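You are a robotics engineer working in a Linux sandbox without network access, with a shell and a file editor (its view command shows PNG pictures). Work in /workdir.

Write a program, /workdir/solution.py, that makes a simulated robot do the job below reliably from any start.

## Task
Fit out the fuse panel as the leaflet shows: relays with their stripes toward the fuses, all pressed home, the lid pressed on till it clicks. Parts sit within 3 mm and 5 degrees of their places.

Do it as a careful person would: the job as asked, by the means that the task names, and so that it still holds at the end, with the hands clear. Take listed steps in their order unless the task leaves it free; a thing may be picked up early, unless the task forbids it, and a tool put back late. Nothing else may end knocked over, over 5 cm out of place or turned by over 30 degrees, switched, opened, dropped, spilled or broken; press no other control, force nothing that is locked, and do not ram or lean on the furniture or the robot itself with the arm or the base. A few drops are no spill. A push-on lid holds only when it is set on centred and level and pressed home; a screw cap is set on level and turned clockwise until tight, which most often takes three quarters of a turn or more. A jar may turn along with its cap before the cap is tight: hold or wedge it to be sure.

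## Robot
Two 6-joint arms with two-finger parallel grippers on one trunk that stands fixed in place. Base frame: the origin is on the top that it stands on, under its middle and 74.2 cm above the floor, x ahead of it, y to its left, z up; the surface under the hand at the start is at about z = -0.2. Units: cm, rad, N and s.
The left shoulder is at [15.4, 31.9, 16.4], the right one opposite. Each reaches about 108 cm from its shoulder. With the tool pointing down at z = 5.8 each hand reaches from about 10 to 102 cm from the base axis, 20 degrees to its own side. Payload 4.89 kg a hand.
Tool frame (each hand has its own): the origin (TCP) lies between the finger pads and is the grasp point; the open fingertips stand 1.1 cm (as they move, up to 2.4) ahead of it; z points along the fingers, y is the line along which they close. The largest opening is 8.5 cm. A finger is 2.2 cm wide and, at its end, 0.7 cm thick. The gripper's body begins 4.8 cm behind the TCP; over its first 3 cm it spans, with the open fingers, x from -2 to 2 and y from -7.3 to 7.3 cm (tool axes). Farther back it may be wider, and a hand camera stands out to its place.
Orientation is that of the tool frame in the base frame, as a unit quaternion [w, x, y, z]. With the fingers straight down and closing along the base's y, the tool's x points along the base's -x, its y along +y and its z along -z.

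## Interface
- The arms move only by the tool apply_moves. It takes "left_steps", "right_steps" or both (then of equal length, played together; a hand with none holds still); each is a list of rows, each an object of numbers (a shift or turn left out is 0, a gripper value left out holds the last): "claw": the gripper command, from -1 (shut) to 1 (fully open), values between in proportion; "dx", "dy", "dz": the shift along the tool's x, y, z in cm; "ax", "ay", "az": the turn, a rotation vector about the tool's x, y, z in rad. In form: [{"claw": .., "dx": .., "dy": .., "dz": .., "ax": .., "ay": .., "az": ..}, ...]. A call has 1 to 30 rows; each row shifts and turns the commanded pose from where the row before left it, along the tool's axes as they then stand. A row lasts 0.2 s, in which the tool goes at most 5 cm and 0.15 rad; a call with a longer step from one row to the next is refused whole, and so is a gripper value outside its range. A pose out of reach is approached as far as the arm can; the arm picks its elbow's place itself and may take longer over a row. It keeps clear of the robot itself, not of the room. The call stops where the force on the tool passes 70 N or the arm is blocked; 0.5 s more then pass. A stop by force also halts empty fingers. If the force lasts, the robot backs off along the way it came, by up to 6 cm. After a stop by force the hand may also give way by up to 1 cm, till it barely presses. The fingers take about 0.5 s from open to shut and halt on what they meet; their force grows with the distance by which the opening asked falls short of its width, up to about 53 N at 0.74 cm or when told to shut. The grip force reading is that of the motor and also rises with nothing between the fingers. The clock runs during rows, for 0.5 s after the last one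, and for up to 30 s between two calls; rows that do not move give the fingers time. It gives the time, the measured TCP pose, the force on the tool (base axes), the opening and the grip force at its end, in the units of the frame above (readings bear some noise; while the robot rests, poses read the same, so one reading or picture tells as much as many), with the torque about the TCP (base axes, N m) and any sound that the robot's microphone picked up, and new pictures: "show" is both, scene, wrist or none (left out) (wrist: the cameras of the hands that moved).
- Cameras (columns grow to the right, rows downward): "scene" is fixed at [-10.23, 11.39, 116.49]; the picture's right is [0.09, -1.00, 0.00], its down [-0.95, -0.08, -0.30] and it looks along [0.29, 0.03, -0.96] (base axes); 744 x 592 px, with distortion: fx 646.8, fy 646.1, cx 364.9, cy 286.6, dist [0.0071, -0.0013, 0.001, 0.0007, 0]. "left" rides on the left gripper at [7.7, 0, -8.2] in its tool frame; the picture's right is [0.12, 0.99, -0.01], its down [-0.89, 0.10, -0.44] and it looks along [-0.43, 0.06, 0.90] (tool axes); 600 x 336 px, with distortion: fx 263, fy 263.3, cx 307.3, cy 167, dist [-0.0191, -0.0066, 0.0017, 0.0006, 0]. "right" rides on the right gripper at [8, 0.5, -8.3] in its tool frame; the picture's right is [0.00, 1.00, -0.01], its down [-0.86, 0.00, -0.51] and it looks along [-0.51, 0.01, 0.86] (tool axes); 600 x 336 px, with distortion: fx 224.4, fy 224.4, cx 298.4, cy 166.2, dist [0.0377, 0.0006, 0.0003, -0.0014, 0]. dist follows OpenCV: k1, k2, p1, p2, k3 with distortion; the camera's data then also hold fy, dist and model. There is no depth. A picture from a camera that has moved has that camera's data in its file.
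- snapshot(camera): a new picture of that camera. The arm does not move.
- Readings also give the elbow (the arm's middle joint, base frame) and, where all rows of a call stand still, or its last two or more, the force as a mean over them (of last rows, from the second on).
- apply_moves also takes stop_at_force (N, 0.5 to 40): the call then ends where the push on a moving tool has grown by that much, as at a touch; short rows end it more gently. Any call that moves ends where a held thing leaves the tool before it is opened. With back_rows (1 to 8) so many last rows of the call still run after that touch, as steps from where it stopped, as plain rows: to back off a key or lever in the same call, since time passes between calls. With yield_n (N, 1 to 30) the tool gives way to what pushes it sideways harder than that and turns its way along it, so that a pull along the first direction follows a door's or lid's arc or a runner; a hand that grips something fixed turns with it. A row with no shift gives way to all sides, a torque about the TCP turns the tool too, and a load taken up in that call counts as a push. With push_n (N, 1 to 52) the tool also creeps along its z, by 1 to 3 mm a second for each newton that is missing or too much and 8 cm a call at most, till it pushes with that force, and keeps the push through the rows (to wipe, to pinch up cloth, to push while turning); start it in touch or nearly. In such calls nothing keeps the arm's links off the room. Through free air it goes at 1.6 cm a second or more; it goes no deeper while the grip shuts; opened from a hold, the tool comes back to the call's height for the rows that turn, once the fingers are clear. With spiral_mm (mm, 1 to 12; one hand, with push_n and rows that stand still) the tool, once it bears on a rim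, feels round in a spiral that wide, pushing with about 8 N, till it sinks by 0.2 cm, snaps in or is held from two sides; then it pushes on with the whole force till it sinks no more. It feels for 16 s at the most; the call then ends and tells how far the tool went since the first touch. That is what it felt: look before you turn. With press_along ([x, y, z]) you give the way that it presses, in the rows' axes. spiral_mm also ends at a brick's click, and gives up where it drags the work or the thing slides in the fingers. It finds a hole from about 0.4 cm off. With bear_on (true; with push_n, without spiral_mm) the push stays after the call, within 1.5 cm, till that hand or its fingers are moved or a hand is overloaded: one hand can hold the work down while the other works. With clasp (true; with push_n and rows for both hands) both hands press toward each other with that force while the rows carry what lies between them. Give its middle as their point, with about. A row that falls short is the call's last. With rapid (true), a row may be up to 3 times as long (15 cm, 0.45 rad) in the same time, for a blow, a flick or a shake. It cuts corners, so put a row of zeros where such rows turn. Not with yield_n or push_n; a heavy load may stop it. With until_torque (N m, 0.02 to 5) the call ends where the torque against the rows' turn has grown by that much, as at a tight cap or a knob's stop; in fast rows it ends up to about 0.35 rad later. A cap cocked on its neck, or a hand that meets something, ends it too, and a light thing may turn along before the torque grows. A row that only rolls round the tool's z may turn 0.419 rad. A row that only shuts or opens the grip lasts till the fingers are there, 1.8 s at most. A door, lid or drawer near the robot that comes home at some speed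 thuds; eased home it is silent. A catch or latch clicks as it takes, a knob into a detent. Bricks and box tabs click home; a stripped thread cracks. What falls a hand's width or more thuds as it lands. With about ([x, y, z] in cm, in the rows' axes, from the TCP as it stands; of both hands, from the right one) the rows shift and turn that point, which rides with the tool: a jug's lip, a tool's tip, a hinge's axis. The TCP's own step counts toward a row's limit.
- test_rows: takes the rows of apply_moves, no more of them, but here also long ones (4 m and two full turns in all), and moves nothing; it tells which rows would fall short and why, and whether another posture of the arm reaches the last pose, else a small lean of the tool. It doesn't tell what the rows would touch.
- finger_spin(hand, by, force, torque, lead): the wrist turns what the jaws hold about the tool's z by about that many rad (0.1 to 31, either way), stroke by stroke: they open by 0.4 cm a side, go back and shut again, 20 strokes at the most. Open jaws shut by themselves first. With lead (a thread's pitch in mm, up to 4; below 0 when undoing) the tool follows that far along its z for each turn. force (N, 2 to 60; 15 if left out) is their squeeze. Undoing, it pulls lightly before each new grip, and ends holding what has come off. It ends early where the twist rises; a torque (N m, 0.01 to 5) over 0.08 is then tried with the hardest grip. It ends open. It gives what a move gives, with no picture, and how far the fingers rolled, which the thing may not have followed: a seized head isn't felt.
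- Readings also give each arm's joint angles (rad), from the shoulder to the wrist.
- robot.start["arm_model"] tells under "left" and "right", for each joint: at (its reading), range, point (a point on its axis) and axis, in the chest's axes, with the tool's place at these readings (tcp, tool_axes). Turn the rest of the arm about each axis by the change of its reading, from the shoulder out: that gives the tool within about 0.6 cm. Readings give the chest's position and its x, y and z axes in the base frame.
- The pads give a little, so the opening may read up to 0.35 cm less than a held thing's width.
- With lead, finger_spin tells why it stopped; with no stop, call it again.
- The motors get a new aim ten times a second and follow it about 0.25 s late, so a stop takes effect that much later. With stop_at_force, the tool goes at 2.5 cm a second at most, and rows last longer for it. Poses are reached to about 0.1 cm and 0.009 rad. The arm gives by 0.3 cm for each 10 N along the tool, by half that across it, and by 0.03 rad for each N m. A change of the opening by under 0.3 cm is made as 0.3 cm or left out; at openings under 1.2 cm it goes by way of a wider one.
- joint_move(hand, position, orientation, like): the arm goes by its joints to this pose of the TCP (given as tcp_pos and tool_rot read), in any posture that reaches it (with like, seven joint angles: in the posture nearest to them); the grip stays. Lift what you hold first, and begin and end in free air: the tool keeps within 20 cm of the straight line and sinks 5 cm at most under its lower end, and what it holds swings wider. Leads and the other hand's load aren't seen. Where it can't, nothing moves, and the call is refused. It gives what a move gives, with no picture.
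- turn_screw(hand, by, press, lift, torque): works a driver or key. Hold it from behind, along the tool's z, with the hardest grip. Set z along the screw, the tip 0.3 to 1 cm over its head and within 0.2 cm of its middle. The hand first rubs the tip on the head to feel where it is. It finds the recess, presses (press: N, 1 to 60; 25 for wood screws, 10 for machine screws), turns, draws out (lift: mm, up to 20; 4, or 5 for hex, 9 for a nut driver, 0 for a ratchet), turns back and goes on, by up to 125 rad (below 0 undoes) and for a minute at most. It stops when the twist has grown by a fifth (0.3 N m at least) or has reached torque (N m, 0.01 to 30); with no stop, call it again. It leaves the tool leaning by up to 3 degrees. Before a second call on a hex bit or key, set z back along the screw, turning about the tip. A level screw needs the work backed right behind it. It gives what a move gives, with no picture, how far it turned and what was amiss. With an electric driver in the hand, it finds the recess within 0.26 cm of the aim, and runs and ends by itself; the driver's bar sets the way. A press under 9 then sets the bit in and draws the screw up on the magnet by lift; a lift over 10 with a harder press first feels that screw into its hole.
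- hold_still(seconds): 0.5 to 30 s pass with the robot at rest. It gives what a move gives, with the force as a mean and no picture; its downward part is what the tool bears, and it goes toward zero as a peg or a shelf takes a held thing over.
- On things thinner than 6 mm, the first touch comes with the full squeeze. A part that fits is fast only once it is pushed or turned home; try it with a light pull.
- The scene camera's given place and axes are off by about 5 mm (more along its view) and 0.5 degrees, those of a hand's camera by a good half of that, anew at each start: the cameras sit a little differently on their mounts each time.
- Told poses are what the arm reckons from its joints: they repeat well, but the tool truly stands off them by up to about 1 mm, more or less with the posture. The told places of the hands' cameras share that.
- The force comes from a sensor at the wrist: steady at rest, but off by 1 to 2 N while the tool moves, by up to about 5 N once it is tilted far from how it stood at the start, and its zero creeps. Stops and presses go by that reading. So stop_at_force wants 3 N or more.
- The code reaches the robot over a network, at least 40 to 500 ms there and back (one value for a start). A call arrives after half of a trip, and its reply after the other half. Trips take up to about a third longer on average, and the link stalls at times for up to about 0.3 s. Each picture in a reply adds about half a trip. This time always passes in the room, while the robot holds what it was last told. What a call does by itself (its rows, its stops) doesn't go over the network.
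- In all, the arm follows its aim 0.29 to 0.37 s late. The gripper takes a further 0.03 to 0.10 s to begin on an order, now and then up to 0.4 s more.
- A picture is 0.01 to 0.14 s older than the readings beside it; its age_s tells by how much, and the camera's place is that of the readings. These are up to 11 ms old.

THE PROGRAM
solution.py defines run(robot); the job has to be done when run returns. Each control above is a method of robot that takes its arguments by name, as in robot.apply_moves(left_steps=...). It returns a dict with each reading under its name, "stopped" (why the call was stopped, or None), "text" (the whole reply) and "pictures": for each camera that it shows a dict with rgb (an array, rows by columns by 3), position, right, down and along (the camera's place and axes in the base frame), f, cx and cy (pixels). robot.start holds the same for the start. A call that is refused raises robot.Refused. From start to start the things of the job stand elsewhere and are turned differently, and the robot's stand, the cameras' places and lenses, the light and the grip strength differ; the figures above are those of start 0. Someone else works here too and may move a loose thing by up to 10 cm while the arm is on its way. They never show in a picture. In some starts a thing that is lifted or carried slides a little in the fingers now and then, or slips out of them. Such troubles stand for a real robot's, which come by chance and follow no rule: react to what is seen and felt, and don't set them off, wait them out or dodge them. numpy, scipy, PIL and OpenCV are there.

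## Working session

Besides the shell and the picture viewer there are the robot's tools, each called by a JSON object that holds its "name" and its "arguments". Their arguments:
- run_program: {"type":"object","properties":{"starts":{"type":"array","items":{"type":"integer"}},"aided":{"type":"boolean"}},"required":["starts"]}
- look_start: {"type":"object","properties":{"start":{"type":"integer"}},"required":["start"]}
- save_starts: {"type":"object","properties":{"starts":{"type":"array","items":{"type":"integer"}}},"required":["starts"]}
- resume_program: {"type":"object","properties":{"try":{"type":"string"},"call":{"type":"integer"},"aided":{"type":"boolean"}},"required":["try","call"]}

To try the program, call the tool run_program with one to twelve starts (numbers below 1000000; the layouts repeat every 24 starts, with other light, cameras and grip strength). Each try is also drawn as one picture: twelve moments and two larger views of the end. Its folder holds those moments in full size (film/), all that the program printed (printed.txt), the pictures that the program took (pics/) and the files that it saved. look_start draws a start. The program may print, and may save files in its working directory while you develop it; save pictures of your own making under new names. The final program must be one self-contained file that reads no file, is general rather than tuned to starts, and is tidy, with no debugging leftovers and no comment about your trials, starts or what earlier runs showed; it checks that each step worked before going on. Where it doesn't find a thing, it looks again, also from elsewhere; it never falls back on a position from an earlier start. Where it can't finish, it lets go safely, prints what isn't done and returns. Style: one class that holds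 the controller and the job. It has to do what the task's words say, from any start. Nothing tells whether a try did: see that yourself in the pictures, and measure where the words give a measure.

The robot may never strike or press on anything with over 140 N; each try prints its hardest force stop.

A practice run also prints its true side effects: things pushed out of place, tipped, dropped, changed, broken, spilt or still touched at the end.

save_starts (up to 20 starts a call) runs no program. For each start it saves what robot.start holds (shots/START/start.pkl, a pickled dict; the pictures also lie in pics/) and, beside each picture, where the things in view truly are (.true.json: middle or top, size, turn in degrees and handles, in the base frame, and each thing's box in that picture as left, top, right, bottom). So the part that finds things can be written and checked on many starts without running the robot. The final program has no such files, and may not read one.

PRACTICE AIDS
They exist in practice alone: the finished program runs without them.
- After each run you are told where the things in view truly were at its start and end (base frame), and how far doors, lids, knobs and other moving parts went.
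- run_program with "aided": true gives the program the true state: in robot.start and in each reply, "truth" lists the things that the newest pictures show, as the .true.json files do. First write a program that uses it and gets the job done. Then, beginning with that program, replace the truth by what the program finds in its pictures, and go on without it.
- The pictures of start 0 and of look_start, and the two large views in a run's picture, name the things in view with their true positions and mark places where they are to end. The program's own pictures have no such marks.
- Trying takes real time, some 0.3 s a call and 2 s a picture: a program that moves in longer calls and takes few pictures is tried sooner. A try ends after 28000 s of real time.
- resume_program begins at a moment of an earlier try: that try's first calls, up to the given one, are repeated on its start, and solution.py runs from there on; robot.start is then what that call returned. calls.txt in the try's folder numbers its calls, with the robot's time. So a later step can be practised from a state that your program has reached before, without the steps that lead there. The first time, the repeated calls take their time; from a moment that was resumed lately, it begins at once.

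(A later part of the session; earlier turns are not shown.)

```bash
cd /workdir; cat src/50_things.py src/55_survey.py
```

```text
    # ------------------------------------------------------------------ fitting shapes to pictures

    def balanced(self, view):
        """A picture's tones with the camera's colour cast taken out."""
        return view.tone - self.tone(100 * self.white[view.hand]) * np.float32((0, 1, 1))

    def appraise(self, view, boxes):
        """Note for each pixel how far off the known things are, and how surely something else shows there."""
        eye, rays = view.pose[:3, 3], self.rays[view.hand][1::3, 1::3] @ view.pose[:3, :3].T
        known, bench, paper = (cv2.resize(self.ray_depth(eye, rays, group), view.robot.shape[::-1], interpolation=cv2.INTER_NEAREST)
                               for group in (boxes, [self.bench()], [self.leaflet_box(1)]))
        view.depth = np.min([view.robot, known + 0.3, paper], 0)
        tone = self.balanced(view)
        bare = tone[(bench < view.depth) & (tone[..., 1] - tone[..., 2] > 0.15)]
        if len(bare) > 5000:
            self.wood[view.hand] = np.median(bare, 0)
        wood = self.wood[view.hand]
        chroma, light = tone[..., 1:], tone[..., 0] - wood[0]
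        share = np.clip(chroma @ wood[1:] / (wood[1:] @ wood[1:]), 0.8, 1.25)
        odd = ramp(norm(chroma - share[..., None] * wood[1:], axis=-1), 0.07, 0.17)
        plain = np.float32((bench < view.depth) * (1 - odd))
        nearby = cv2.blur(light * plain, (91, 91)) / (cv2.blur(plain, (91, 91)) + 0.02)
        odd = np.maximum(odd, ramp(light - nearby, 0.15, 0.28) * (bench < view.depth))
        dull = cv2.dilate(np.uint8(known < 999), np.ones((7, 7))) > 0
        odd[dull] *= np.maximum(ramp(norm(chroma, axis=-1), 0.25, 0.4), ramp(light, -0.1, 0.15))[dull]
        view.layers = np.dstack([tone, odd])

    def across(self, view, points, along, offsets):
        """A view's layers at some pixels to either side of edges, and how long the edges look there."""
        pixels = self.project(view, points)
        stretch = self.project(view, points + 0.1 * along) - pixels
        normal = unit(stretch)[..., ::-1] * (1, -1)
        values = self.sample(view.layers, pixels + np.multiply.outer(offsets, normal))
        return values, norm(stretch, axis=-1) * self.in_sight(view, points, view.depth)

    def box_score(self, views, size, colour=None):
        """A score for poses of a box: how well its edges and its colour show in the views."""
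        edges = [(axis, a * np.roll(axis, 1), b * np.roll(axis, 2), share)
                 for axis in (X, Y, Z) for a, b, share in product((-1, 1), (-1, 1), (-0.38, -0.13, 0.13, 0.38))]
        points = np.array([share * axis + (a + b) / 2 for axis, a, b, share in edges]) * size
        faces = np.array([[a, b] for _, a, b, _ in edges])

        def score(poses):
            total, weight = 2.0, 8.0
            world = carry(poses, points)
            along = np.cross(faces[:, 0], faces[:, 1]) @ np.swapaxes(poses[:, :3, :3], 1, 2)
            for view in views:
                facing = dot(unit(carry(inv(poses), [view.pose[:3, 3]]) - points)[:, :, None], faces) > 0
                rim = facing[..., 0] != facing[..., 1]
                values, length = self.across(view, world, np.where(facing[..., :1], along, -along), (1.2, 3.5, -1.2, -3.5))
                member = values[..., 3]
                if colour is not None:
                    leeway = 0.12 + 0.55 * norm(colour[1:])
                    member = member * ramp(norm((values[..., :3] - colour) / (0.8 + 2 * leeway, leeway, leeway), axis=-1), 1.4, 0.8)
                contrast = np.tanh(4 * norm(values[0, ..., :3] - values[2, ..., :3], axis=-1))
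                outline = 0.4 * contrast + 0.3 * (member[:2] - member[2:]).sum(0)
                crease = facing.all(-1)
                total = total + np.sum(length * (rim * outline + 0.2 * crease * contrast), 1)
                weight = weight + np.sum(length * (rim + 0.1 * crease), 1)
            return total / weight
        return score

    def fit_box(self, score, pose, spread, normal=None):
        """Improve a box's pose, freely or sliding on the plane with this normal; spread is in cm and rad."""
        basis = np.eye(4) if normal is None else frame(0 * Z, normal @ pose[:3, :3], (0.5, 0.6, 0.7))

        def poses(rows):
            return pose @ basis @ shift(rows[..., :3]) @ turn(rows[..., 3:]) @ basis.T

        free = np.repeat(spread, 3) * (1 if normal is None else (1, 1, 0, 0, 0, 1))
        row, quality = self.climb(lambda rows: score(poses(rows)), np.zeros(6), free, 16 if normal is None else 9, 72)
        return poses(row), quality

    def pin_score(self, views, kind, pose):
        """How well the edges of a part's pins show in the views."""
        width, (start, length) = PIN_WIDTH[kind], (BODY[kind][2], BELOW_BODY[kind][2])
        marks = []
        for x, y, flat in PINS[kind]:
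            marks += [((x, y, start + share * length) + side * width * flat, Z) for side in (-0.5, 0.5) for share in (0.3, 0.55, 0.8)]
            marks += [((x, y, start + length) + side * width * flat, flat) for side in (-0.2, 0.2)]
        points, along = np.swapaxes(marks, 0, 1)
        points, along = carry(pose, points * self.scale), along @ pose[:3, :3].T
        if points[:, 2].min() < self.table - 0.4:
            return 0
        total, weight = 1.0, 3.0
        for view in views:
            rays = points - view.pose[:3, 3]
            values, length = self.across(view, points, along, (-1.7, 1.7))
            length *= self.ray_depth(view.pose[:3, 3], unit(rays), self.boxes_of(Item(kind=kind, pose=pose))[:1]) > norm(rays, axis=1)
            brassy = ramp(-values[..., 2].min(0), 0.15, 0.4) if kind == "relay" else 1
            total += length @ (brassy * np.tanh(4 * norm(values[0, :, :3] - values[1, :, :3], axis=1)))
            weight += length.sum()
        return total / weight

    # ------------------------------------------------------------------ finding loose things

    def nearest_views(self, views, point, count):
        seeing = [view for view in views if self.in_sight(view, point, view.depth)]
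        return sorted(seeing, key=lambda view: norm(view.pose[:3, 3] - point))[:count]

    def colour_at(self, views, point):
        """The tone of what lies at a point, its hue and saturation, and how light it is beside the bench."""
        patch = point + grid(*[(-0.4, -0.2, 0, 0.2, 0.4)] * 2, [0])
        around = point * (1, 1, 0) + grid(*[np.linspace(-9, 9, 16)] * 2, [self.table])
        readings = []
        for view in self.nearest_views(views, point, 4) or views:
            pixels = self.project(view, patch)
            tone = np.median(self.sample(view.layers, pixels)[:, :3], 0)
            hue, saturation = self.hue(view.hand, np.median(self.sample(view.picture["rgb"], pixels), 0))
            bench = self.sample(view.layers, self.project(view, around))
            bench = bench[(bench[:, 3] < 0.3) & self.in_sight(view, around, view.depth), 0]
            readings.append([*tone, np.cos(hue), np.sin(hue), saturation, tone[0] - np.median([*bench, self.wood[view.hand][0]])])
        *tone, cos, sin, saturation, light = np.median(readings, 0)
        return Item(tone=np.array(tone), hue=np.arctan2(sin, cos), saturation=saturation, light=light)

    @staticmethod
    def colour_gap(a, b, tint=0.0, glare=0.0):
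        """How unlike two colours are; about 1 between red and orange, and between grey and white."""
        vivid = [ramp(colour.saturation, 0.2, 0.3) for colour in (a, b)]
        hue = np.abs((a.hue - b.hue - tint + np.pi) % (2 * np.pi) - np.pi) / 0.3
        return 4 * abs(vivid[0] - vivid[1]) + min(vivid) * hue + (1 - max(vivid)) * np.abs(a.light - b.light - glare) / 0.4

    def chart(self, views, cells):
        """For points over the bench, how surely an unknown thing is there."""
        total, weight = 0, 1e-6
        for view in views:
            trust = self.in_sight(view, cells, view.depth) / np.sum((cells - view.pose[:3, 3]) ** 2, -1)
            total, weight = total + trust * self.sample(view.layers[..., 3], self.project(view, cells)), weight + trust
        return np.float32(total / weight)

    def bench_cells(self):
        pose, half = self.bench()
        u, v = (np.arange(-reach, reach, CELL) for reach in half[:2])
        return carry(pose, grid(u, v, half[2:])).reshape(len(u), len(v), 3)

    def find_large(self, kind, views):
        """The lid or a holder, if the views show it."""
        size = np.multiply(BELOW_BODY.get(kind, BODY[kind]), self.scale)
        cells = self.bench_cells() + size * Z
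        chart = self.chart(views, cells)
        offsets = grid(*[np.arange(-40, 41) * CELL] * 2, [0]).reshape(81, 81, 3)
        guesses = []
        for angle in np.arange(0, np.pi, 0.1):
            beyond = box_distance(offsets, [box(spin(Z, angle), 0 * Z, size)])
            inside, ring = beyond < 0, (beyond > 0) & (beyond < 2)
            match = cv2.filter2D(chart, -1, inside / inside.sum() - 0.5 * ring / ring.sum(), borderType=cv2.BORDER_CONSTANT)
            guesses.append((match.max(), angle, cells.reshape(-1, 3)[match.argmax()]))
        match, angle, top = max(guesses, key=lambda guess: guess[0])
        if match < 0.6:
            return None
        pose = frame(top - size * Z / 2, -Z, (self.panel @ spin(Z, angle))[:3, 1])
        score = self.box_score(self.nearest_views(views, top, 6), size)
        pose, quality = self.fit_box(score, self.fit_box(score, pose, (0.6, 0.05), Z)[0], (0.15, 0.015), Z)
        return Item(kind=kind, pose=shift((BODY[kind][2] * self.scale * (kind == "lid") + size[2] / 2) * Z) @ pose, quality=quality, failures=0)

    def kind_of(self, colour):
        return self.seat_kind(min(SEATS, key=lambda seat: self.colour_gap(colour, self.plan[seat])))

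    def fit_body(self, views, point, size, tone):
        """The pose of a part's body near a point, and how well it fits. Most lie flat; some stand or lean."""
        score = self.box_score(views, size, tone)
        heights = np.unique(np.round([self.table, point[2] - 0.8], 2)) + size[1] / 2
        places = self.upright(grid(*np.add.outer(point[:2], (-0.6, -0.2, 0.2, 0.6)), heights, np.arange(0, np.pi, 0.2)))
        lying = places @ spin(X, np.pi / 2)
        pose, quality = self.fit_box(score, lying[score(lying).argmax()], (0.25, 0.12), Z)
        if quality > 0.8 or len(views) < 2:
            return pose, quality
        places = self.upright(grid(*np.add.outer(point[:2], (-0.5, 0, 0.5)), point[2] + np.arange(-0.5, 2.1, 0.5), np.arange(0, np.pi, 0.3)))
        rests = [np.eye(4), spin(Y, np.pi / 2), spin(X, np.pi / 2)] if np.ptp(size) > 1 else [np.eye(4)]
        for start in [pose] + [places[score(places @ rest).argmax()] @ rest for rest in rests]:
            raised, merit = self.fit_box(score, start, (0.25, 0.15))
            lowest = raised[2, 3] - np.abs(raised[2, :3]) @ size / 2 - self.table
            propped = box_distance(raised[:3, 3], self.fixtures()) < 2.3 or raised[2, 3] > self.table + size[1] / 2 + 0.45
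            if merit - 0.05 > quality and lowest > -0.2 and propped:
                pose, quality = raised, merit - 0.05
        return pose, quality

    def fit_part(self, views, point):
        """The fuse or relay that shows at a point, or None."""
        views = self.nearest_views(views, point, 4)
        if not views:
            return None
        colour = self.colour_at(views, point)
        for _ in range(2):
            kind = self.kind_of(colour)
            size = np.multiply(BODY[kind], self.scale)
            pose, quality = self.fit_body(views, point, size, colour.tone)
            colour = self.colour_at(views, pose[:3, 3] + 0.45 * Z / np.max(np.abs(pose[2, :3]) / size))
            if self.kind_of(colour) == kind:
                options = [pose @ twist @ shift(-size * Z / 2) for twist in CUBE_TURNS
                           if np.allclose(np.abs(twist[:3, :3]) @ size, size, atol=0.4)]
                pose = max(options, key=lambda option: self.pin_score(views, kind, option))
                quarter = self.stripe_turn(views, colour, pose) if kind == "relay" else None
                return Item(kind=kind, pose=pose if quarter is None else pose @ quarter, colour=colour, quality=quality, failures=0)
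        return None

    def find_parts(self, views, centre, radius):
        """The fuses and relays that the views show within a radius, on the bench or on something."""
        cells = self.bench_cells()
        for pose, half in self.fixtures():
            if abs(pose[2, 2]) > 0.99 and half.max() > 4:
                covered = box_distance(cells, [(pose, half + 99 * Z)]) < 0
                cells[covered, 2] = np.maximum(cells[covered, 2], pose[2, 3] + half[2])
        cells += 0.8 * Z
        chart = self.chart(views, cells)
        peaks = cv2.GaussianBlur(chart, (0, 0), 0.7 / CELL) - 0.7 * cv2.GaussianBlur(chart, (0, 0), 3 / CELL)
        found = (peaks == cv2.dilate(peaks, np.ones((5, 5)))) & (peaks > 0.3) & (norm((cells - centre)[..., :2], axis=-1) < radius)
        parts, taken = [], [self.boxes_of(part)[0] for part in self.seated.values()]
        for peak, point in sorted(zip(peaks[found], cells[found]), key=lambda spot: -spot[0])[:30]:
            part = self.fit_part(views, point) if box_distance(point, taken) > 0.3 else None
            if part and part.quality > 0.42 and box_distance(self.middle(part), [*taken, *self.panel_boxes(), self.leaflet_box(1)]) > 0:
                part.quality = min(part.quality, peak + 0.12)
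                parts.append(part)
                taken += self.boxes_of(part)
        return parts

    # ------------------------------------------------------------------ keeping track of the bench

    def stray(self, spread):
        """A small level offset, so that a second look or try differs from the first."""
        return self.random.uniform(-spread, spread, 3) * (1, 1, 0)

    def find_landmarks(self):
        """Find the panel and the leaflet from high up."""
        view = self.look_at(26 * X + self.stray(3), Z, 48, down=X, loyalty=30)
        self.panel = self.find_panel(view)
        if self.panel is None:
            raise RuntimeError("the panel is not in sight")
        view = self.look_at((55, 0, 10) + self.stray(3), (-0.8, 0, 1), 48, [view.hand], X, loyalty=30)
        self.leaflet = self.find_leaflet(view)
        if self.leaflet is None:
            raise RuntimeError("the leaflet is not in sight")
        self.headroom = 7.5
        return view

    def study_leaflet(self, hand):
        _, up, facing, _ = self.leaflet.pose[:3].T
        target = carry(self.leaflet.pose, [np.multiply((0.2, 0.14, 0), self.leaflet.size[0]) + self.stray(0.7)])[0]
        self.read_leaflet(self.look_at(target, facing, 21, [hand], unit(up * (1, 1, 0)), loyalty=20))

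    def survey(self):
        """Look over the whole bench and note everything on it."""
        right, back, _, middle = self.panel[:3].T
        views = []
        for hand in HANDS:
            side = INWARD[hand]
            stations = [(middle + side * u * right + v * back - 4 * Z, Z - 0.35 * np.sign(v) * back, back)
                        for u, v in ((10, 2), (13, 15), (40, 17), (42, -6), (13, -16))]
            for target, toward, down in stations + [((10, 26 * side, 0), (0.3, -0.3 * side, 1), X)]:
                views.append(self.look_at(target + self.stray(2), toward + self.stray(0.1), 31, [hand], down, loyalty=10))
        self.large = {}
        for kind in ("lid", "fuse holder", "relay holder"):
            self.note_large(kind, views)
        self.note_parts(views, middle, 99)

    def look_round(self, point, direction, distance, count):
        """Pictures of a point from several sides."""
        sides = carry(spin(Z, np.arctan2(direction[1], direction[0]) + 2 * np.pi * np.arange(count) / count), [(0.45, 0, 1)])
        views = [self.look_at(point, sides[0, 0], distance)]
        return views + [self.look_at(point, side, distance, [views[0].hand]) for side in sides[1:, 0]]

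    def note_large(self, kind, views):
        for view in views:
            self.appraise(view, self.fixtures(self.large.get(kind)))
        thing = self.find_large(kind, views)
        if thing:
            self.large[kind] = thing
        return thing

    def note_parts(self, views, centre, radius):
        """Bring the list of loose parts up to date; tells those that the views show."""
        for view in views:
            self.appraise(view, self.fixtures())
        found, kept = self.find_parts(views, centre, radius), []
        for old in self.parts:
            place = self.middle(old)
            same = [new for new in found if norm(self.middle(new) - place) < 1.8]
            for new in same:
                new.failures = old.failures
            watched = norm(place - centre) < radius - 1 and self.nearest_views(views, place, 1)
            gone = watched and (norm(place - centre) < 1 or self.chart(views, place) < 0.4)
            kept += [old] * (not same and not gone)
        self.parts = kept + found
        return found

    def part_for(self, seat, near):
        """The loose part for a seat, or None. The real colours lie a little off the printed ones, all the same way."""
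        tint, glare = grid(np.linspace(-0.35, 0.35, 15), np.linspace(-0.3, 0.4, 8)).T
        seats = [seat] + [other for other in SEATS if other not in self.seated and other != seat]

        def misfit(part, place):
            return np.minimum(self.colour_gap(part.colour, self.plan[place], tint, glare), 3) ** 2 + 9 * (part.kind != self.seat_kind(place))

        costs = np.full((len(tint), len(seats), len(self.parts) + len(seats)), 6.0)
        for (i, place), (j, part) in product(enumerate(seats), enumerate(self.parts)):
            doubt = 2 * ramp(-part.quality, -0.58, -0.42) * (1 + part.failures)
            costs[:, i, j] = misfit(part, place) + doubt + (i == 0) * (0.1 * (norm(self.middle(part) - near) > 4) + 0.06 * min(part.failures, 3))
        pairings = [linear_sum_assignment(cost) for cost in costs]
        totals = [cost[pairs].sum() for cost, pairs in zip(costs, pairings)] + tint ** 2 + glare ** 2
        totals += sum(misfit(part, place) for place, part in self.seated.items())
        choice = pairings[totals.argmin()][1][0]
        return self.parts[choice] if choice < len(self.parts) else None

    def locate(self, seat):
        """The part for a seat, just seen from close by."""
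        place, surveyed = self.panel[:3, 3], False
        for _ in range(8):
            part = self.part_for(seat, place)
            if part:
                place = self.middle(part)
                seen = self.note_parts(self.look_round(place, part.pose[:3, 2] + self.stray(0.2 + part.failures), 19, 2), place, 8)
                part = self.part_for(seat, place)
                if any(part is new for new in seen) and norm(self.middle(part) - place) < 4:
                    return part
                self.lost_at = place
            elif self.lost_at is not None:
                place, self.lost_at = np.append(self.lost_at[:2], self.table), None
                self.note_parts(self.look_round(place, self.stray(1), 30, 3), place, 22)
            elif not surveyed:
                self.survey()
                surveyed = True
        raise RuntimeError("the part is not to be found")
```

```bash
cd /workdir; cat src/60_grasp.py src/70_pass.py
```

```text
    # ------------------------------------------------------------------ picking up and setting down

    def best_reach(self, hand, goals, costs, opening, boxes, best=None):
        """Improve on the best choice so far with the cheapest of these tool poses that the hand can go straight in to."""
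        best = best or Item(cost=np.inf, hand=None)
        joints, reached = self.inverse(hand, goals[:, None] @ shift(np.outer((-STANDOFF, 0), Z)))
        reached = reached.all(1) & (np.abs(joints[:, 0] - joints[:, 1]).max(1) < 0.7)
        costs = np.where(reached, costs + 0.15 * self.effort(self.joints(hand), joints[:, 0]), np.inf)
        balls = self.hand_balls(opening, fine=True)
        wanted = np.clip(0.75 - 0.1 * balls[:, 2], 0.5, 1.5)
        for batch in np.array_split(np.argsort(costs), len(costs) // 60 + 1):
            batch = batch[costs[batch] < best.cost]
            if not len(batch):
                break
            arm_room = self.clearance(hand, joints[batch], opening, hand_too=False).min(1)
            batch, arm_room = batch[arm_room > -0.5], arm_room[arm_room > -0.5]
            if len(batch):
                near = [piece for piece in boxes if box_distance(goals[batch, :3, 3], [piece]).min() < 4 + 2 * piece[1].max()]
                points = carry(goals[batch, None] @ shift(np.outer((-3, 0), Z)), balls[:, :3])
                room = np.minimum(box_distance(points, near), points[..., 2] - self.table + 9 * (balls[:, 2] > -2))
                room = ((room - balls[:, 3]) / wanted).min((1, 2))
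                totals = np.where(room > 0, costs[batch] + 3 * ramp(room, 1, 0) ** 2 + ramp(arm_room, 2, -0.5), np.inf)
                if totals.min() < best.cost:
                    best = Item(cost=totals.min(), hand=hand, goal=goals[batch[totals.argmin()]], opening=opening)
        return best

    def span(self, thing, axis):
        """A thing's width along one of its axes, and the point that ends midway between the jaws."""
        size = self.size(thing) + abs(axis[2]) * BELOW_BODY[thing.kind][2] * self.scale * Z
        return np.abs(axis) @ size, size * Z / 2

    @staticmethod
    def by_head(grip):
        """Whether a part can be plugged in as it is held: from above, with the fingers between the rows."""
        return (grip[..., 2, 2] > 0.95) & (np.abs(grip[..., 1, 1]) > 0.9)

    def pad_contact(self, thing, holds, width):
        """For tool poses in a thing's frame: the area that both pads bear on, and how much they leave free below its head."""
        pads = carry(holds, grid((-width / 2, width / 2), np.linspace(-1, 1, 11), self.tip(width) - np.arange(0.1, 3.2, 0.2))[:, (1, 0, 2)])
        size = self.size(thing)
        depth = size / 2 - np.abs(pads - size * Z / 2) + 9 * (np.abs(holds[..., None, :3, 1]) > 0.8)
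        areas = [0.04 * pad.sum(-1) for pad in np.split(ramp(depth.min(-1), -0.1, 0.1), 2, -1)]
        return np.minimum(*areas), np.where(depth[..., :2].min(-1) > -0.3, pads[..., 2], 9).min(-1) - 0.1

    def grasps(self, thing, axis):
        """Tool poses that close on a thing along one of its axes, and how poor each is."""
        (width, centre), size = self.span(thing, axis), self.size(thing)
        bottom = self.middle(thing)[2] - np.abs(thing.pose[2, :3]) @ size / 2
        floor = (bottom if bottom > self.table + 0.4 else self.table) + 0.15
        turns = grid(np.arange(32) * np.pi / 16, (0, -0.1, 0.1, -0.25, 0.25), (0, -0.25, 0.25))
        holds = frame(centre, np.roll(axis, 1), axis) @ spin(Y, turns[:, 0]) @ spin(Z, turns[:, 2]) @ spin(X, turns[:, 1])
        downward = -(thing.pose @ holds)[:, 2, 2]
        costs = 2.5 * (1 - downward) + np.abs(turns) @ (0, 5, 10)
        places = grid(np.arange(-1.5, 1.6, 0.25), [0], np.arange(-0.3, 1, 0.3) - self.tip(width))
        holds, costs = (holds[downward > 0.45, None] @ shift(places)).reshape(-1, 4, 4), np.repeat(costs[downward > 0.45], len(places))
        goals = thing.pose @ holds
        tips = carry(goals, grid((-1.1, 1.1), (-width / 2 - 1, width / 2 + 1), [self.tip(width)]))
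        raised = np.maximum(floor - tips[..., 2].min(1), 0) / -goals[:, 2, 2]
        distinct = (raised < 0.3) | (np.resize(places[:, 2], len(holds)) == places[0, 2])
        holds, costs = (holds @ shift(-np.outer(raised, Z)))[distinct], costs[distinct]
        area, free = self.pad_contact(thing, holds, width)
        ready = self.by_head(holds) | (thing.kind == "lid")
        passable = (axis[2] == 0) & (holds[:, 2, 2] < 0.22) & (free > 0.48 * size[2])
        aside, ahead = carry(inv(holds), [centre])[:, 0, ::2].T
        costs += np.where(ready, np.abs(aside) + np.abs(self.tip(width) - ahead - 0.6) + 20 * (1 - holds[:, 2, 2]) * (thing.kind != "lid"),
                          np.where(passable, 3 * np.maximum(holds[:, 2, 2], 0), 6 + 2 * axis[2]))
        usable = area > 0.4
        goals = thing.pose @ holds[usable, None] @ spin(Z, (0, np.pi))
        return goals.reshape(-1, 4, 4), np.repeat(costs[usable] + 1 / area[usable], 2)

    def plan_grasp(self, thing):
        best, boxes = None, self.obstacles(thing)
        for axis in [Y] if thing.kind == "lid" else [X, Y, Z]:
            goals, costs = self.grasps(thing, axis)
            costs += 0.5 * thing.failures * self.random.uniform(size=len(costs))
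            for (play, extra), hand in product(((1.8, 0), (1.1, 0.5), (0.6, 1.5)), HANDS):
                best = self.best_reach(hand, goals, costs + extra, self.span(thing, axis)[0] + play, boxes, best)
        return best

    def squared(self, thing, grip):
        """A thing's pose in the tool frame once the jaws have centred it and turned it parallel to the pads."""
        index = np.abs(grip[1, :3]).argmax()
        thing.width, centre = self.span(thing, np.eye(3)[index])
        lean = np.cross(grip[:3, index] * np.sign(grip[1, index]), Y)
        pivot = carry(grip, [centre])[0]
        return shift(pivot * (1, 0, 1)) @ turn(unit(lean) * np.arcsin(norm(lean))) @ shift(-pivot) @ grip

    def close_on(self, hand, thing, pose):
        """Shut the jaws on a thing that stands at this pose; it has to be as wide as expected."""
        held, before = Item(**vars(thing)), self.opening(hand)
        held.grip = self.squared(held, inv(self.tool(hand)) @ pose)
        if not -0.45 < self.jaws(hand, 0) - held.width < 0.3:
            self.jaws(hand, before)
            raise RuntimeError(f"the jaws did not close on the {thing.kind}")
        self.held[hand] = held

    def release(self, hand, play):
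        thing, self.held[hand] = self.held[hand], None
        thing.pose = self.tool(hand) @ thing.grip
        self.jaws(hand, thing.width + play)
        return thing

    def pick_up(self, thing, choice):
        hand = choice.hand
        self.travel(hand, choice.goal @ shift(-STANDOFF * Z), choice.opening)
        view = self.look(hand)
        self.appraise(view, self.fixtures(thing))
        spots = carry(thing.pose, grid((-0.25, 0.25), (-0.25, 0.25), (0.25, 0.75)) * self.size(thing))
        if np.sum(self.in_sight(view, spots, view.depth) & (self.chart([view], spots) < 0.3)) > 3:
            raise RuntimeError(f"the {thing.kind} is no longer where it was")
        short = self.creep(hand, choice.goal)
        if short > 0.5:
            raise RuntimeError("the fingers met something on the way down")
        if short:
            self.line(hand, self.aim[hand] @ shift(-0.2 * Z))
        self.close_on(hand, thing, thing.pose)
        self.parts = [part for part in self.parts if part is not thing]
        self.large.pop(thing.kind, None)
        self.back_out(hand)

    def free_places(self, room):
        """Level poses on the bench, and a cost that is low where it is clear and easy to reach."""
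        cells = self.bench_cells()[::5, ::5].reshape(-1, 3)
        costs = np.maximum(room - box_distance(cells, self.obstacles()), 0) + norm((cells - 36 * X) * (0.16, 0.06, 0), axis=1)
        best, angles = np.argsort(costs)[:25], np.arange(12) * np.pi / 6
        return (shift(cells[best, None]) @ spin(Z, angles)).reshape(-1, 4, 4), np.repeat(costs[best], len(angles))

    def set_down(self, hand):
        """Put what a hand holds on a clear part of the bench."""
        thing = self.held[hand]
        thing.pose = min(CUBE_TURNS, key=lambda rest: (rest @ inv(thing.grip))[2, 2])
        lowest = min(pose[2, 3] - np.abs(pose[2, :3]) @ half for pose, half in self.boxes_of(thing))
        fingers = carry_balls(thing.pose @ inv(thing.grip), self.hand_balls(thing.width, fine=True))
        lowest = min(lowest, np.min(fingers[:, 2] - fingers[:, 3]))
        places, costs = self.free_places(14 if thing.kind == "lid" else 7)
        goals = places @ shift((0.05 - lowest) * Z - self.middle(thing) * (1, 1, 0)) @ thing.pose @ inv(thing.grip)
        choice = self.best_reach(hand, goals, costs, thing.width + 1.5, self.obstacles())
        if choice.hand is None:
            raise RuntimeError(f"there is no place to set the {thing.kind} down")
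        self.travel(hand, choice.goal @ shift(-STANDOFF * Z))
        self.creep(hand, choice.goal)
        self.release(hand, 1.5)
        if thing.kind == "lid":
            self.large["lid"] = thing
        else:
            self.parts.append(thing)
        self.back_out(hand)

    def drag_clear(self, part):
        """Draw a part that the jaws cannot get round toward open bench, with the shut fingertips on top of it."""
        top = self.middle(part) + 0.5 * Z / np.max(np.abs(part.pose[2, :3]) / self.size(part))
        turns = spin(Z, np.arange(16) * np.pi / 8)
        tilts = np.repeat((0, 0.3, -0.3), len(turns))
        goals = shift(top) @ np.tile(turns, (3, 1, 1)) @ spin(Y, np.pi + tilts) @ shift(-(self.tip(0) + 0.2) * Z)
        choice = None
        for hand in HANDS:
            choice = self.best_reach(hand, goals, 5 * np.abs(tilts), 0, self.obstacles(part), choice)
        if choice.hand is None:
            raise RuntimeError(f"the {part.kind} is out of the fingers' reach")
        ways = carry(shift(top) @ turns, np.outer((1, 2, 3, 4), X))
        way = ways[np.sqrt(np.maximum(box_distance(ways, self.obstacles(part)), 0)).sum(1).argmax()]
        hand = choice.hand
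        self.travel(hand, choice.goal @ shift(-STANDOFF * Z), 0)
        self.creep(hand, choice.goal @ shift(0.8 * Z))
        self.line(hand, shift(way[-1] - top) @ self.aim[hand], 0.3, pressing=True, push_n=6)
        self.aim[hand] = self.tool(hand)
        self.line(hand, shift(2 * Z) @ self.aim[hand], 1)
        self.back_out(hand)

    # ------------------------------------------------------------------ from hand to hand

    def head_hold(self, part):
        """The pose of the taking tool in a held part's frame. Its fingers pass between the giver's only on a fuse."""
        size = self.size(part)
        free = self.pad_contact(part, inv(part.grip), part.width)[1]
        depth = min(1.5 * self.scale, np.inf if part.kind == "fuse" and part.width > size[1] else free - 0.15)
        return shift((depth - self.tip(size[1])) * Z)

    def passable(self, part):
        hold = inv(part.grip)
        return abs(hold[2, 1]) < 0.5 and hold[2, 2] < 0.35 and self.pad_contact(part, hold, part.width)[1] > (0.9 if part.kind == "relay" else 0.6)

    def plan_meeting(self, giver, seat):
        """Where a held part is to change hands, and the taking tool's pose in its frame."""
        part, taker = self.held[giver], OTHER[giver]
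        openings = {giver: part.width + 1.6, taker: self.size(part)[1] + 1.4}
        count = 5000
        places = self.random.uniform((20, -32, self.table + 11), (48, 32, self.table + 24), (count, 3))
        toward = INWARD[giver] * Y + self.random.normal(size=(count, 3)) * (0.7, 0, 0.25)
        poses = frame(places, toward, self.random.normal(size=(count, 3))) @ inv(frame(0 * Z, part.grip[2, :3] - Z, (0.5, 0.6, 0.1)))
        poses[0] = self.aim[giver] @ part.grip
        below = poses[:, :3, 3] * (1, 1, 0) + self.table * Z
        risk = 2 * ramp(box_distance(below, self.fixtures()), 8, 0) + 0.1 * poses[:, 2, 3]
        risk[0] = -9 if norm(poses[0, :3, 3] - self.aim[taker][:3, 3]) < 2 * STANDOFF else np.inf
        best = Item(cost=np.inf)
        for hold in self.head_hold(part) @ spin(Z, (0, np.pi)):
            holds = {giver: inv(part.grip), taker: hold}
            balls = {hand: self.hand_balls(openings[hand], fine=True) for hand in HANDS}
            if any(ball_gap(carry_balls(holds[hand], balls[hand][balls[hand][:, 2] < -1.5]),
                            carry_balls(holds[OTHER[hand]], balls[OTHER[hand]])) < 0.1 for hand in HANDS):
                continue
            joints, costs = {}, risk.copy()
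            for hand in HANDS:
                joints[hand], reached = self.inverse(hand, (poses @ holds[hand])[:, None] @ shift(np.outer((0, -STANDOFF - 1), Z)))
                tilt = 1 + (poses @ holds[hand])[:, 2, 2]
                costs += np.where(reached.all(1), 0.3 * self.effort(self.joints(hand), joints[hand][:, 0]) + 3 * tilt ** 2, np.inf)
            for batch in np.array_split(np.argsort(costs), count // 50):
                batch = batch[costs[batch] < best.cost]
                if not len(batch):
                    break
                arms = {hand: self.body(hand, joints[hand][batch], openings[hand]) for hand in HANDS}
                clear = ball_gap(arms[giver].all[:, 0], arms[taker].all[:, 1]) > 2.7
                for hand in HANDS:
                    links = arms[hand].all[:, 0, :-arms[hand].hand.shape[-2]]
                    clear &= self.clearance(hand, joints[hand][batch], openings[hand]).min(1) > np.where(batch, 0.5, -0.5)
                    clear &= ball_gap(links, arms[OTHER[hand]].all[:, 0]) > 3
                if clear.any():
                    best = Item(cost=costs[batch[clear][0]], pose=poses[batch[clear][0]], hold=hold, opening=openings[taker])
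        if best.cost == np.inf:
            raise RuntimeError("the hands find no place to meet")
        return best

    def meet(self, giver, seat):
        """Bring the free hand in front of the head of the part that the other holds; tells where it is to grip."""
        for _ in range(3):
            meeting = self.plan_meeting(giver, seat)
            offering, taking = meeting.pose @ inv(self.held[giver].grip), meeting.pose @ meeting.hold
            self.travel(giver, offering)
            self.travel(OTHER[giver], taking @ shift(-(STANDOFF + 1) * Z), meeting.opening)
            if np.allclose(self.aim[giver], offering, atol=0.3):
                return self.tool(giver) @ self.held[giver].grip @ meeting.hold
        raise RuntimeError("the arms keep getting in each other's way")

    def stripe_turn(self, views, colour, pose):
        """The quarter turn about a relay's axis that brings its frame into line with its stripe, or None."""
        along = np.r_[np.linspace(-0.7, 0.7, 8), -1.18, 1.18]
        marks = grid(*[np.linspace(-0.2, 0.2, 5)] * 2, [0])[:, None] + grid(along, [-1.03], [0])
        turns = spin(Z, np.arange(4) * np.pi / 2)
        scores = []
        for view in views:
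            facing = -unit(view.pose[:3, 3] - pose[:3, 3]) @ pose[:3, 2]
            if facing > 0.4:
                light = view.tone[..., 0] * (1 if colour.saturation > 0.25 else -1)
                plain = np.median(self.sample(light, self.project(view, carry(pose, grid(*[np.linspace(-1, 1, 12)] * 2, [0])))))
                ink = self.sample(light, self.project(view, carry((pose @ turns)[:, None], marks * self.scale))) - plain
                scores.append(np.max(np.percentile(ink[..., :-2], 25, -1) - np.maximum(ink[..., -2:].mean(-1), 0), 1))
        total = np.sum(scores, 0) + np.zeros(4)
        second, first = np.sort(total)[-2:]
        return turns[total.argmax()] if first > max(0.05, 1.4 * second) else None

    def measure_grip(self, hand, views):
        """See how a part sits in the fingers; tells by how much that differs from what was thought."""
        part, tool = self.held[hand], self.tool(hand)
        size = self.size(part)
        for view in views:
            self.appraise(view, [])
        score = self.box_score(views, size, part.colour.tone)
        expected = tool @ part.grip @ shift(size * Z / 2)
        found, quality = self.fit_box(score, expected, (0.3, 0.15), tool[:3, 1])
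        if quality < score(expected[None])[0] + 0.15:
            found = expected
        part.grip = inv(tool) @ found @ shift(-size * Z / 2)
        if part.kind == "relay":
            quarter = self.stripe_turn(views, part.colour, tool @ part.grip)
            if quarter is not None:
                part.grip = part.grip @ quarter

    def hand_over(self, giver, seat):
        """Let the other hand take a part by its head."""
        part, taker = self.held[giver], OTHER[giver]
        self.meet(giver, seat)
        self.measure_grip(giver, [self.look(hand) for hand in HANDS])
        if not self.passable(part):
            raise RuntimeError(f"the {part.kind} has slid too far in the fingers")
        goal = self.meet(giver, seat)
        if self.creep(taker, goal) > (0.6 if part.kind == "fuse" else 0.35):
            raise RuntimeError("the taking fingers met something")
        self.close_on(taker, part, self.tool(giver) @ part.grip)
        del self.way_out[taker]
        self.release(giver, 1.6)
        self.line(giver, self.aim[giver] @ shift(-STANDOFF * Z), 1.5)
        self.measure_grip(taker, [self.look(hand) for hand in HANDS])
        return taker
```

```bash
cd /workdir; cat src/80_job.py; cat dev/log.py; cat dev/r2.py
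```

```text
    # ------------------------------------------------------------------ pressing home

    def hover(self, hand, homes):
        """Bring what a hand holds over the handiest of the poses in which it may end; tells which."""
        thing = self.held[hand]
        choice = self.best_reach(hand, homes @ inv(thing.grip), np.zeros(len(homes)), thing.width, [self.leaflet_box(0.3)])
        if choice.hand is None:
            raise RuntimeError(f"the {hand} hand cannot bring the {thing.kind} to its place")
        self.travel(hand, shift(STANDOFF * Z) @ choice.goal)
        return choice.goal @ thing.grip

    def feel_in(self, hand, home, engagement):
        """Lower what a hand holds, feel for the way in and push; tells whether it went in."""
        grip, clicks = self.held[hand].grip, self.clicks
        if self.creep(hand, shift((engagement + 0.3) * Z) @ home @ inv(grip)) > 0.5:
            return False
        self.play(hand, [STILL] * 3, push_n=32, spiral_mm=4, press_along=(-self.tool(hand)[2, :3]).tolist())
        self.aim[hand] = self.tool(hand)
        return self.clicks > clicks or (self.tool(hand) @ grip - home)[2, 3] < engagement - 0.45

    def press_on(self, hand, home):
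        """Press on the head of what is not quite home with the shut fingertips; tells whether it is home then."""
        goal, clicks = home @ shift(-self.tip(0) * Z), self.clicks
        goal = max(goal @ spin(Z, (0, np.pi)), key=lambda pose: pose[:3, 0] @ self.aim[hand][:3, 0])
        self.line(hand, shift(3 * Z) @ goal, opening=0)
        self.creep(hand, shift(-0.6 * Z) @ goal)
        self.play(hand, [STILL] * 15, push_n=52)
        self.play(hand, [STILL] * 8, push_n=5)
        self.aim[hand] = self.tool(hand)
        proud = (self.tool(hand) - goal)[2, 3]
        self.back_out(hand)
        return self.clicks > clicks or abs(proud) < 0.15

    def plug_in(self, hand, seat):
        part, clicks = self.held[hand], self.clicks
        homes = self.seat_pose(seat, hand) @ spin(Z, [0] if part.kind == "relay" else [0, np.pi])
        for attempt in range(3):
            self.hover(hand, homes)
            views = [self.look(hand)]
            if attempt:
                views.append(self.look_at((self.tool(hand) @ part.grip)[:3, 3], Z + 1.5 * INWARD[hand] * Y, 22, [OTHER[hand]]))
            self.measure_grip(hand, views)
            if not self.by_head(part.grip):
                raise RuntimeError(f"the {part.kind} does not sit right in the fingers")
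            home = self.hover(hand, homes)
            if self.feel_in(hand, home, BELOW_BODY[part.kind][2] * self.scale):
                break
            self.back_out(hand)
        else:
            raise RuntimeError(f"the {part.kind} does not go into its socket")
        self.release(hand, 0.9)
        self.lost_at = home[:3, 3]
        self.back_out(hand)
        if self.clicks == clicks and not self.press_on(hand, home):
            raise RuntimeError(f"the {part.kind} did not go home")
        part.pose, self.seated[seat] = home, part

    # ------------------------------------------------------------------ the job

    def fit_seat(self, seat):
        """Find the part for a seat, get it by its head and plug it in."""
        for _ in range(4):
            part = self.locate(seat)
            choice = self.plan_grasp(part)
            part.failures += 1
            if choice.hand is None:
                self.drag_clear(part)
                continue
            self.pick_up(part, choice)
            if self.by_head(self.held[choice.hand].grip):
                return self.plug_in(choice.hand, seat)
            if self.passable(self.held[choice.hand]):
                return self.plug_in(self.hand_over(choice.hand, seat), seat)
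            self.set_down(choice.hand)
        raise RuntimeError("there is no good hold on the part")

    def locate_lid(self):
        for _ in range(4):
            if "lid" not in self.large:
                self.survey()
                continue
            known = self.large.pop("lid")
            lid = self.note_large("lid", self.look_round(self.middle(known), known.pose[:3, 1], 30, 3))
            if lid and norm(self.middle(lid) - self.middle(known)) < 3:
                return lid
        raise RuntimeError("the lid is not to be found")

    def fit_lid(self):
        lid = self.locate_lid()
        choice = self.plan_grasp(lid)
        if choice.hand is None:
            raise RuntimeError("the lid is out of reach")
        hand, clicks = choice.hand, self.clicks
        self.pick_up(lid, choice)
        height = (LEDGE_HEIGHT - PANEL_HEIGHT + BELOW_BODY["lid"][2] + BODY["lid"][2]) * self.scale
        home = self.hover(hand, self.panel_for[hand] @ frame(height * Z, -Z, Y) @ spin(Z, (0, np.pi)))
        if not self.feel_in(hand, home, (PANEL_HEIGHT - LEDGE_HEIGHT) * self.scale):
            raise RuntimeError("the lid does not go on")
        self.large["lid"] = self.release(hand, 1.5)
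        self.back_out(hand)
        if self.clicks == clicks and not self.press_on(hand, home):
            raise RuntimeError("the lid did not click")
        self.lid_on = True

    def recover(self):
        """After a setback: get the hands into free air and empty."""
        for hand in HANDS:
            self.back_out(hand)
        for hand in HANDS:
            if self.held[hand]:
                self.set_down(hand)

    def insist(self, tries, step, *arguments):
        """Try a step until it works; tells whether it did."""
        for _ in range(tries):
            try:
                self.recover()
                step(*arguments)
                return True
            except (RuntimeError, self.robot.Refused) as setback:
                print(f"{step.__name__}{list(arguments)}: {setback}")
                self.aim = {hand: self.tool(hand) for hand in HANDS}
        return False

    def get_bearings(self):
        """Find the panel and the leaflet, calibrate both cameras on them, and look over the bench."""
        for hand in HANDS:
            self.line(hand, shift(max(38 - self.aim[hand][2, 3], 0) * Z * (self.panel is None)) @ self.aim[hand])
        wide = self.find_landmarks()
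        for hand in (wide.hand, OTHER[wide.hand]):
            self.study_panel(hand)
            wide.pose = wide.told @ self.lens[wide.hand]
            self.leaflet = self.find_leaflet(wide) or self.leaflet
            self.study_leaflet(hand)
        self.survey()

    def stand_clear(self):
        over_panel = np.insert(self.panel[:3, 3] + np.outer((0, 12), Z), 3, 15, 1)
        for hand in HANDS:
            self.make_room(hand, over_panel, 5)

    def work(self):
        """The leaflet's steps in their order: the relays, the middle row, the front row, the lid."""
        if self.insist(4, self.get_bearings):
            for row, _, column in product(range(3), range(2), range(5)):
                if (row, column) not in self.seated:
                    self.insist(4, self.fit_seat, (row, column))
            if len(self.seated) == len(SEATS):
                self.insist(6, self.fit_lid)
            self.insist(3, self.stand_clear)
        missing = [f"the {self.seat_kind(seat)} in row {seat[0] + 1}, place {seat[1] + 1}" for seat in SEATS if seat not in self.seated]
        missing += ["the lid"] * (not self.lid_on)
        print("Not done: " + "; ".join(missing) if missing else "The panel is fitted out and its lid is on.")


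def run(robot):
    FusePanelFitter(robot).work()


def run(robot):
    import pickle, time, copy, traceback, builtins
    J = FusePanelFitter(robot); rec = []; t0 = time.time(); stack = []; log = open('log.txt', 'w'); out = open('rec2.pkl', 'wb')
    np.set_printoptions(precision=2, suppress=True, linewidth=200)
    KEYS = 'panel scale table lens panel_for leaflet white wood held large parts seated plan aim headroom'.split()
    pickle.dump(dict(robot.start), out)
    def say(*a): log.write('%4d %4d ' % (J.reply['time'], time.time() - t0) + ' ' * len(stack) + ' '.join(map(str, a)) + '\n'); log.flush()
    def state(): return dict({k: vars(J)[k] for k in KEYS}, mounts={h: [J.mount(h)] for h in HANDS}, reply={k: v for k, v in J.reply.items() if k not in ('pictures', 'truth', 'text')})
    class R:
        start = robot.start; Refused = robot.Refused; n = 0; calls = 0
        @staticmethod
        def snapshot(camera):
            o = robot.snapshot(camera=camera); p = o['pictures'][camera]; R.calls += 1
            pickle.dump(dict(n=R.n, call=R.calls, tag=tuple(stack), hand=camera, picture=dict(p, rgb=cv2.imencode('.png', p['rgb'])[1]), truth=o.get('truth'), state=state()), out); out.flush()
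            p['n'] = R.n; R.n += 1
            return o
        @staticmethod
        def apply_moves(**k):
            o = robot.apply_moves(**k); R.calls += 1; h = 'left' if 'left_steps' in k else 'right'
            F = max(norm(o[s + '_force']) for s in HANDS)
            if o['stopped'] or o.get('heard') or 'push_n' in k or F > 12:
                say('*call', R.calls, h, {a: b for a, b in k.items() if 'steps' not in a and a != 'press_along'}, (o["stopped"] or "").split("): ")[-1][:60], o.get("heard"), o[h + '_tcp_pos'], 'F', o[h + '_force'], 'w', o[h + '_gripper_width'], [v for a, v in o.items() if 'went' in a])
            return o
    J.robot = R
    def short(a):
        if isinstance(a, list) and a and hasattr(a[0], 'picture'): return 'pics%s' % [v.picture['n'] for v in a]
        if isinstance(a, list): return '[%s]' % ', '.join(map(short, a[:3])) + ('+%d' % (len(a) - 3) if len(a) > 3 else '')
        if hasattr(a, 'kind'):
            c = getattr(a, 'colour', None)
            return '%s%s q%.2f %s' % (a.kind, J.middle(a).round(1), a.quality, '' if c is None else 'h%d' % np.degrees(c.hue) if c.saturation > .25 else 'L%.2f' % c.light)
        if hasattr(a, 'goal'): return '%s c%.1f o%.1f' % (a.hand, a.cost, a.opening)
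        if hasattr(a, 'hold'): return 'c%.1f %s' % (a.cost, a.pose[:3, 3].round(0))
        if isinstance(a, np.ndarray): return str(a[..., :3, 3].reshape(-1, 3)[0] if a.ndim > 1 else a)
        return '.' if isinstance(a, Item) else '%.2f' % a if isinstance(a, float) else str(a)
    def wrap(name):
        f = getattr(J, name)
        def g(*a, **k):
            head = name + ' ' + ' '.join(map(short, a)); before = {h: t.grip.copy() for h, t in J.held.items() if t}
            if name in OUTER: say(head, 'call', R.calls, 'pic', R.n)
            stack.append(name)
            try: r = f(*a, **k)
            except Exception as e:
                if not getattr(e, 'told', 0): say('!!', name, e, 'call', R.calls, 'pic', R.n); e.told = 1; pickle.dump(dict(fail=str(e), call=R.calls, tag=tuple(stack), state=state()), out)
                raise
            finally: stack.pop()
            if name == 'measure_grip': d, w = step_between(before[a[0]], J.held[a[0]].grip); say(head, d, w)
            elif name not in OUTER: say(head, '->', short(r))
            return r
        g.__name__ = name; setattr(J, name, g)
    OUTER = 'get_bearings survey fit_seat fit_lid pick_up set_down drag_clear hand_over plug_in stand_clear check_seats'.split()
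    for name in OUTER + 'note_parts note_large plan_grasp plan_meeting measure_grip feel_in press_on calibrate sits'.split():
        if hasattr(J, name): wrap(name)
    try: J.work()
    except Exception: say(traceback.format_exc()); print(traceback.format_exc()[-600:])
    say('END'); print('sim %d real %d pics %d' % (J.reply['time'], time.time() - t0, R.n))
import sys; sys.path.insert(0,'/workdir/dev')
from t_find import *
def stream(d):
    with open(d+'/rec2.pkl','rb') as f:
        try:
            while 1: yield pickle.load(f)
        except (EOFError,pickle.UnpicklingError): return
def open2(d):
    if not os.path.isdir(d): d=sorted(glob.glob('/workdir/runs/*_start'+d))[-1]
    S=list(stream(d))
    class R: start=S[0]; Refused=ValueError
    J=FusePanelFitter(R); J.pics=[r for r in S[1:] if 'n' in r]; J.fails=[r for r in S[1:] if 'fail' in r]; J.name=d.split('/')[-1]; return J
def at(J,r):
    import copy
    vars(J).update(copy.deepcopy(r['state']))
def pic(J,n):
    r=J.pics[n]; at(J,r); p=dict(r['picture'],rgb=cv2.imdecode(r['picture']['rgb'],1))
    J.robot.snapshot=lambda camera:{'pictures':{camera:p}}
    v=J.look(r['hand']); v.tag=r['tag']; v.truth=r['truth']; v.n=n; return v
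def true_pose(J,t,near):
    """true pose of a part, with the symmetric variant nearest to a guess (axis & centre only are sure)"""
    return t
def held_err(J,hand,T):
    p=J.held[hand]; P=J.tool(hand)@p.grip; L=(BODY[p.kind][2]+BELOW_BODY[p.kind][2])*J.scale; c=carry(P,[(0,0,L/2)])[0]
    T=[t for t in T or [] if t['name'].split()[-1]==p.kind and norm(c-t['centre'])<3]
    if not T: return None
    t=T[0]; return (t['centre']-c)@J.tool(hand)[:3,:3], t['tilt']-np.degrees(np.arccos(np.clip(-P[2,2],-1,1)))
def groups(J):
    """in-hand picture groups"""
    out=[];i=0
    while i<len(J.pics):
        r=J.pics[i]; H=[h for h,t in r['state']['held'].items() if t and t.kind!='lid']; g=[i]
        if H:
            if i+1<len(J.pics) and J.pics[i+1]['tag']==r['tag'] and J.pics[i+1]['hand']!=r['hand'] and (r['hand']=='left' or 'plug_in' in r['tag']): g.append(i+1)
            out.append((H[0],g))
        i=g[-1]+1
    return out
if __name__=='__main__':
    J=open2(sys.argv[1]); ims=[];line=''
    for h,g in groups(J):
        V=[pic(J,n) for n in g]; e=held_err(J,h,sum([v.truth or [] for v in V],[])); p=J.held[h]; p.pose=J.tool(h)@p.grip
        line+='%3d %s %s | '%(g[0],p.kind[0],'-' if e is None else '%5.2f %5.2f %5.2f %3d'%(*e[0],e[1]))
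        if 'plug_in' in V[0].tag: print(line); line=''
        ims+=[draw(J,v,p,75,1.5) for v in V]
    mont(ims[:80],10)
```

```bash
cd /workdir; ls runs/015_start37; grep -n '!!' runs/015_start37/log.txt | head -20; sed -n 266,272p runs/015_start37/calls.txt | cut -c1-400; sed -n 348,353p runs/015_start37/calls.txt | cut -c1-400
```

```text
calls.txt
film
film.png
log.txt
pics
printed.txt
rec2.pkl
solution.py
106: 561  411   !! pick_up the right hand did not arrive: it fell short call 269 pic 76
108: 563  413  !! fit_seat the right hand did not arrive: it fell short call 270 pic 76
110: 564  414  !! fit_seat the right hand did not arrive: it fell short call 271 pic 76
112: 566  415  !! fit_seat the right hand did not arrive: it fell short call 272 pic 76
147: 722  524   !! pick_up the fingers met something on the way down call 351 pic 95
199: 957  691   !! pick_up the right hand did not arrive: it fell short call 460 pic 121
204: 974  703   !! pick_up the fingers met something on the way down call 470 pic 124
209: 992  715   !! pick_up the fingers met something on the way down call 481 pic 127
214:1016  728   !! pick_up the fingers met something on the way down call 493 pic 130
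267:1276  903   !! pick_up the fingers met something on the way down call 616 pic 160
272:1301  916   !! pick_up the fingers met something on the way down call 628 pic 163
277:1317  926   !! pick_up the right hand did not arrive: it fell short call 636 pic 165
282:1341  940   !! pick_up the fingers met something on the way down call 647 pic 168
266 554.5 s snapshot
267 558.4 s apply_moves
268 558.5 s snapshot
269 561.4 s apply_moves
270 563.1 s apply_moves
271 564.7 s apply_moves
272 566.2 s apply_moves
348 719.9 s apply_moves
349 720.9 s apply_moves
350 721.0 s snapshot
351 722.1 s apply_moves
352 723.3 s apply_moves
353 729.1 s apply_moves
```

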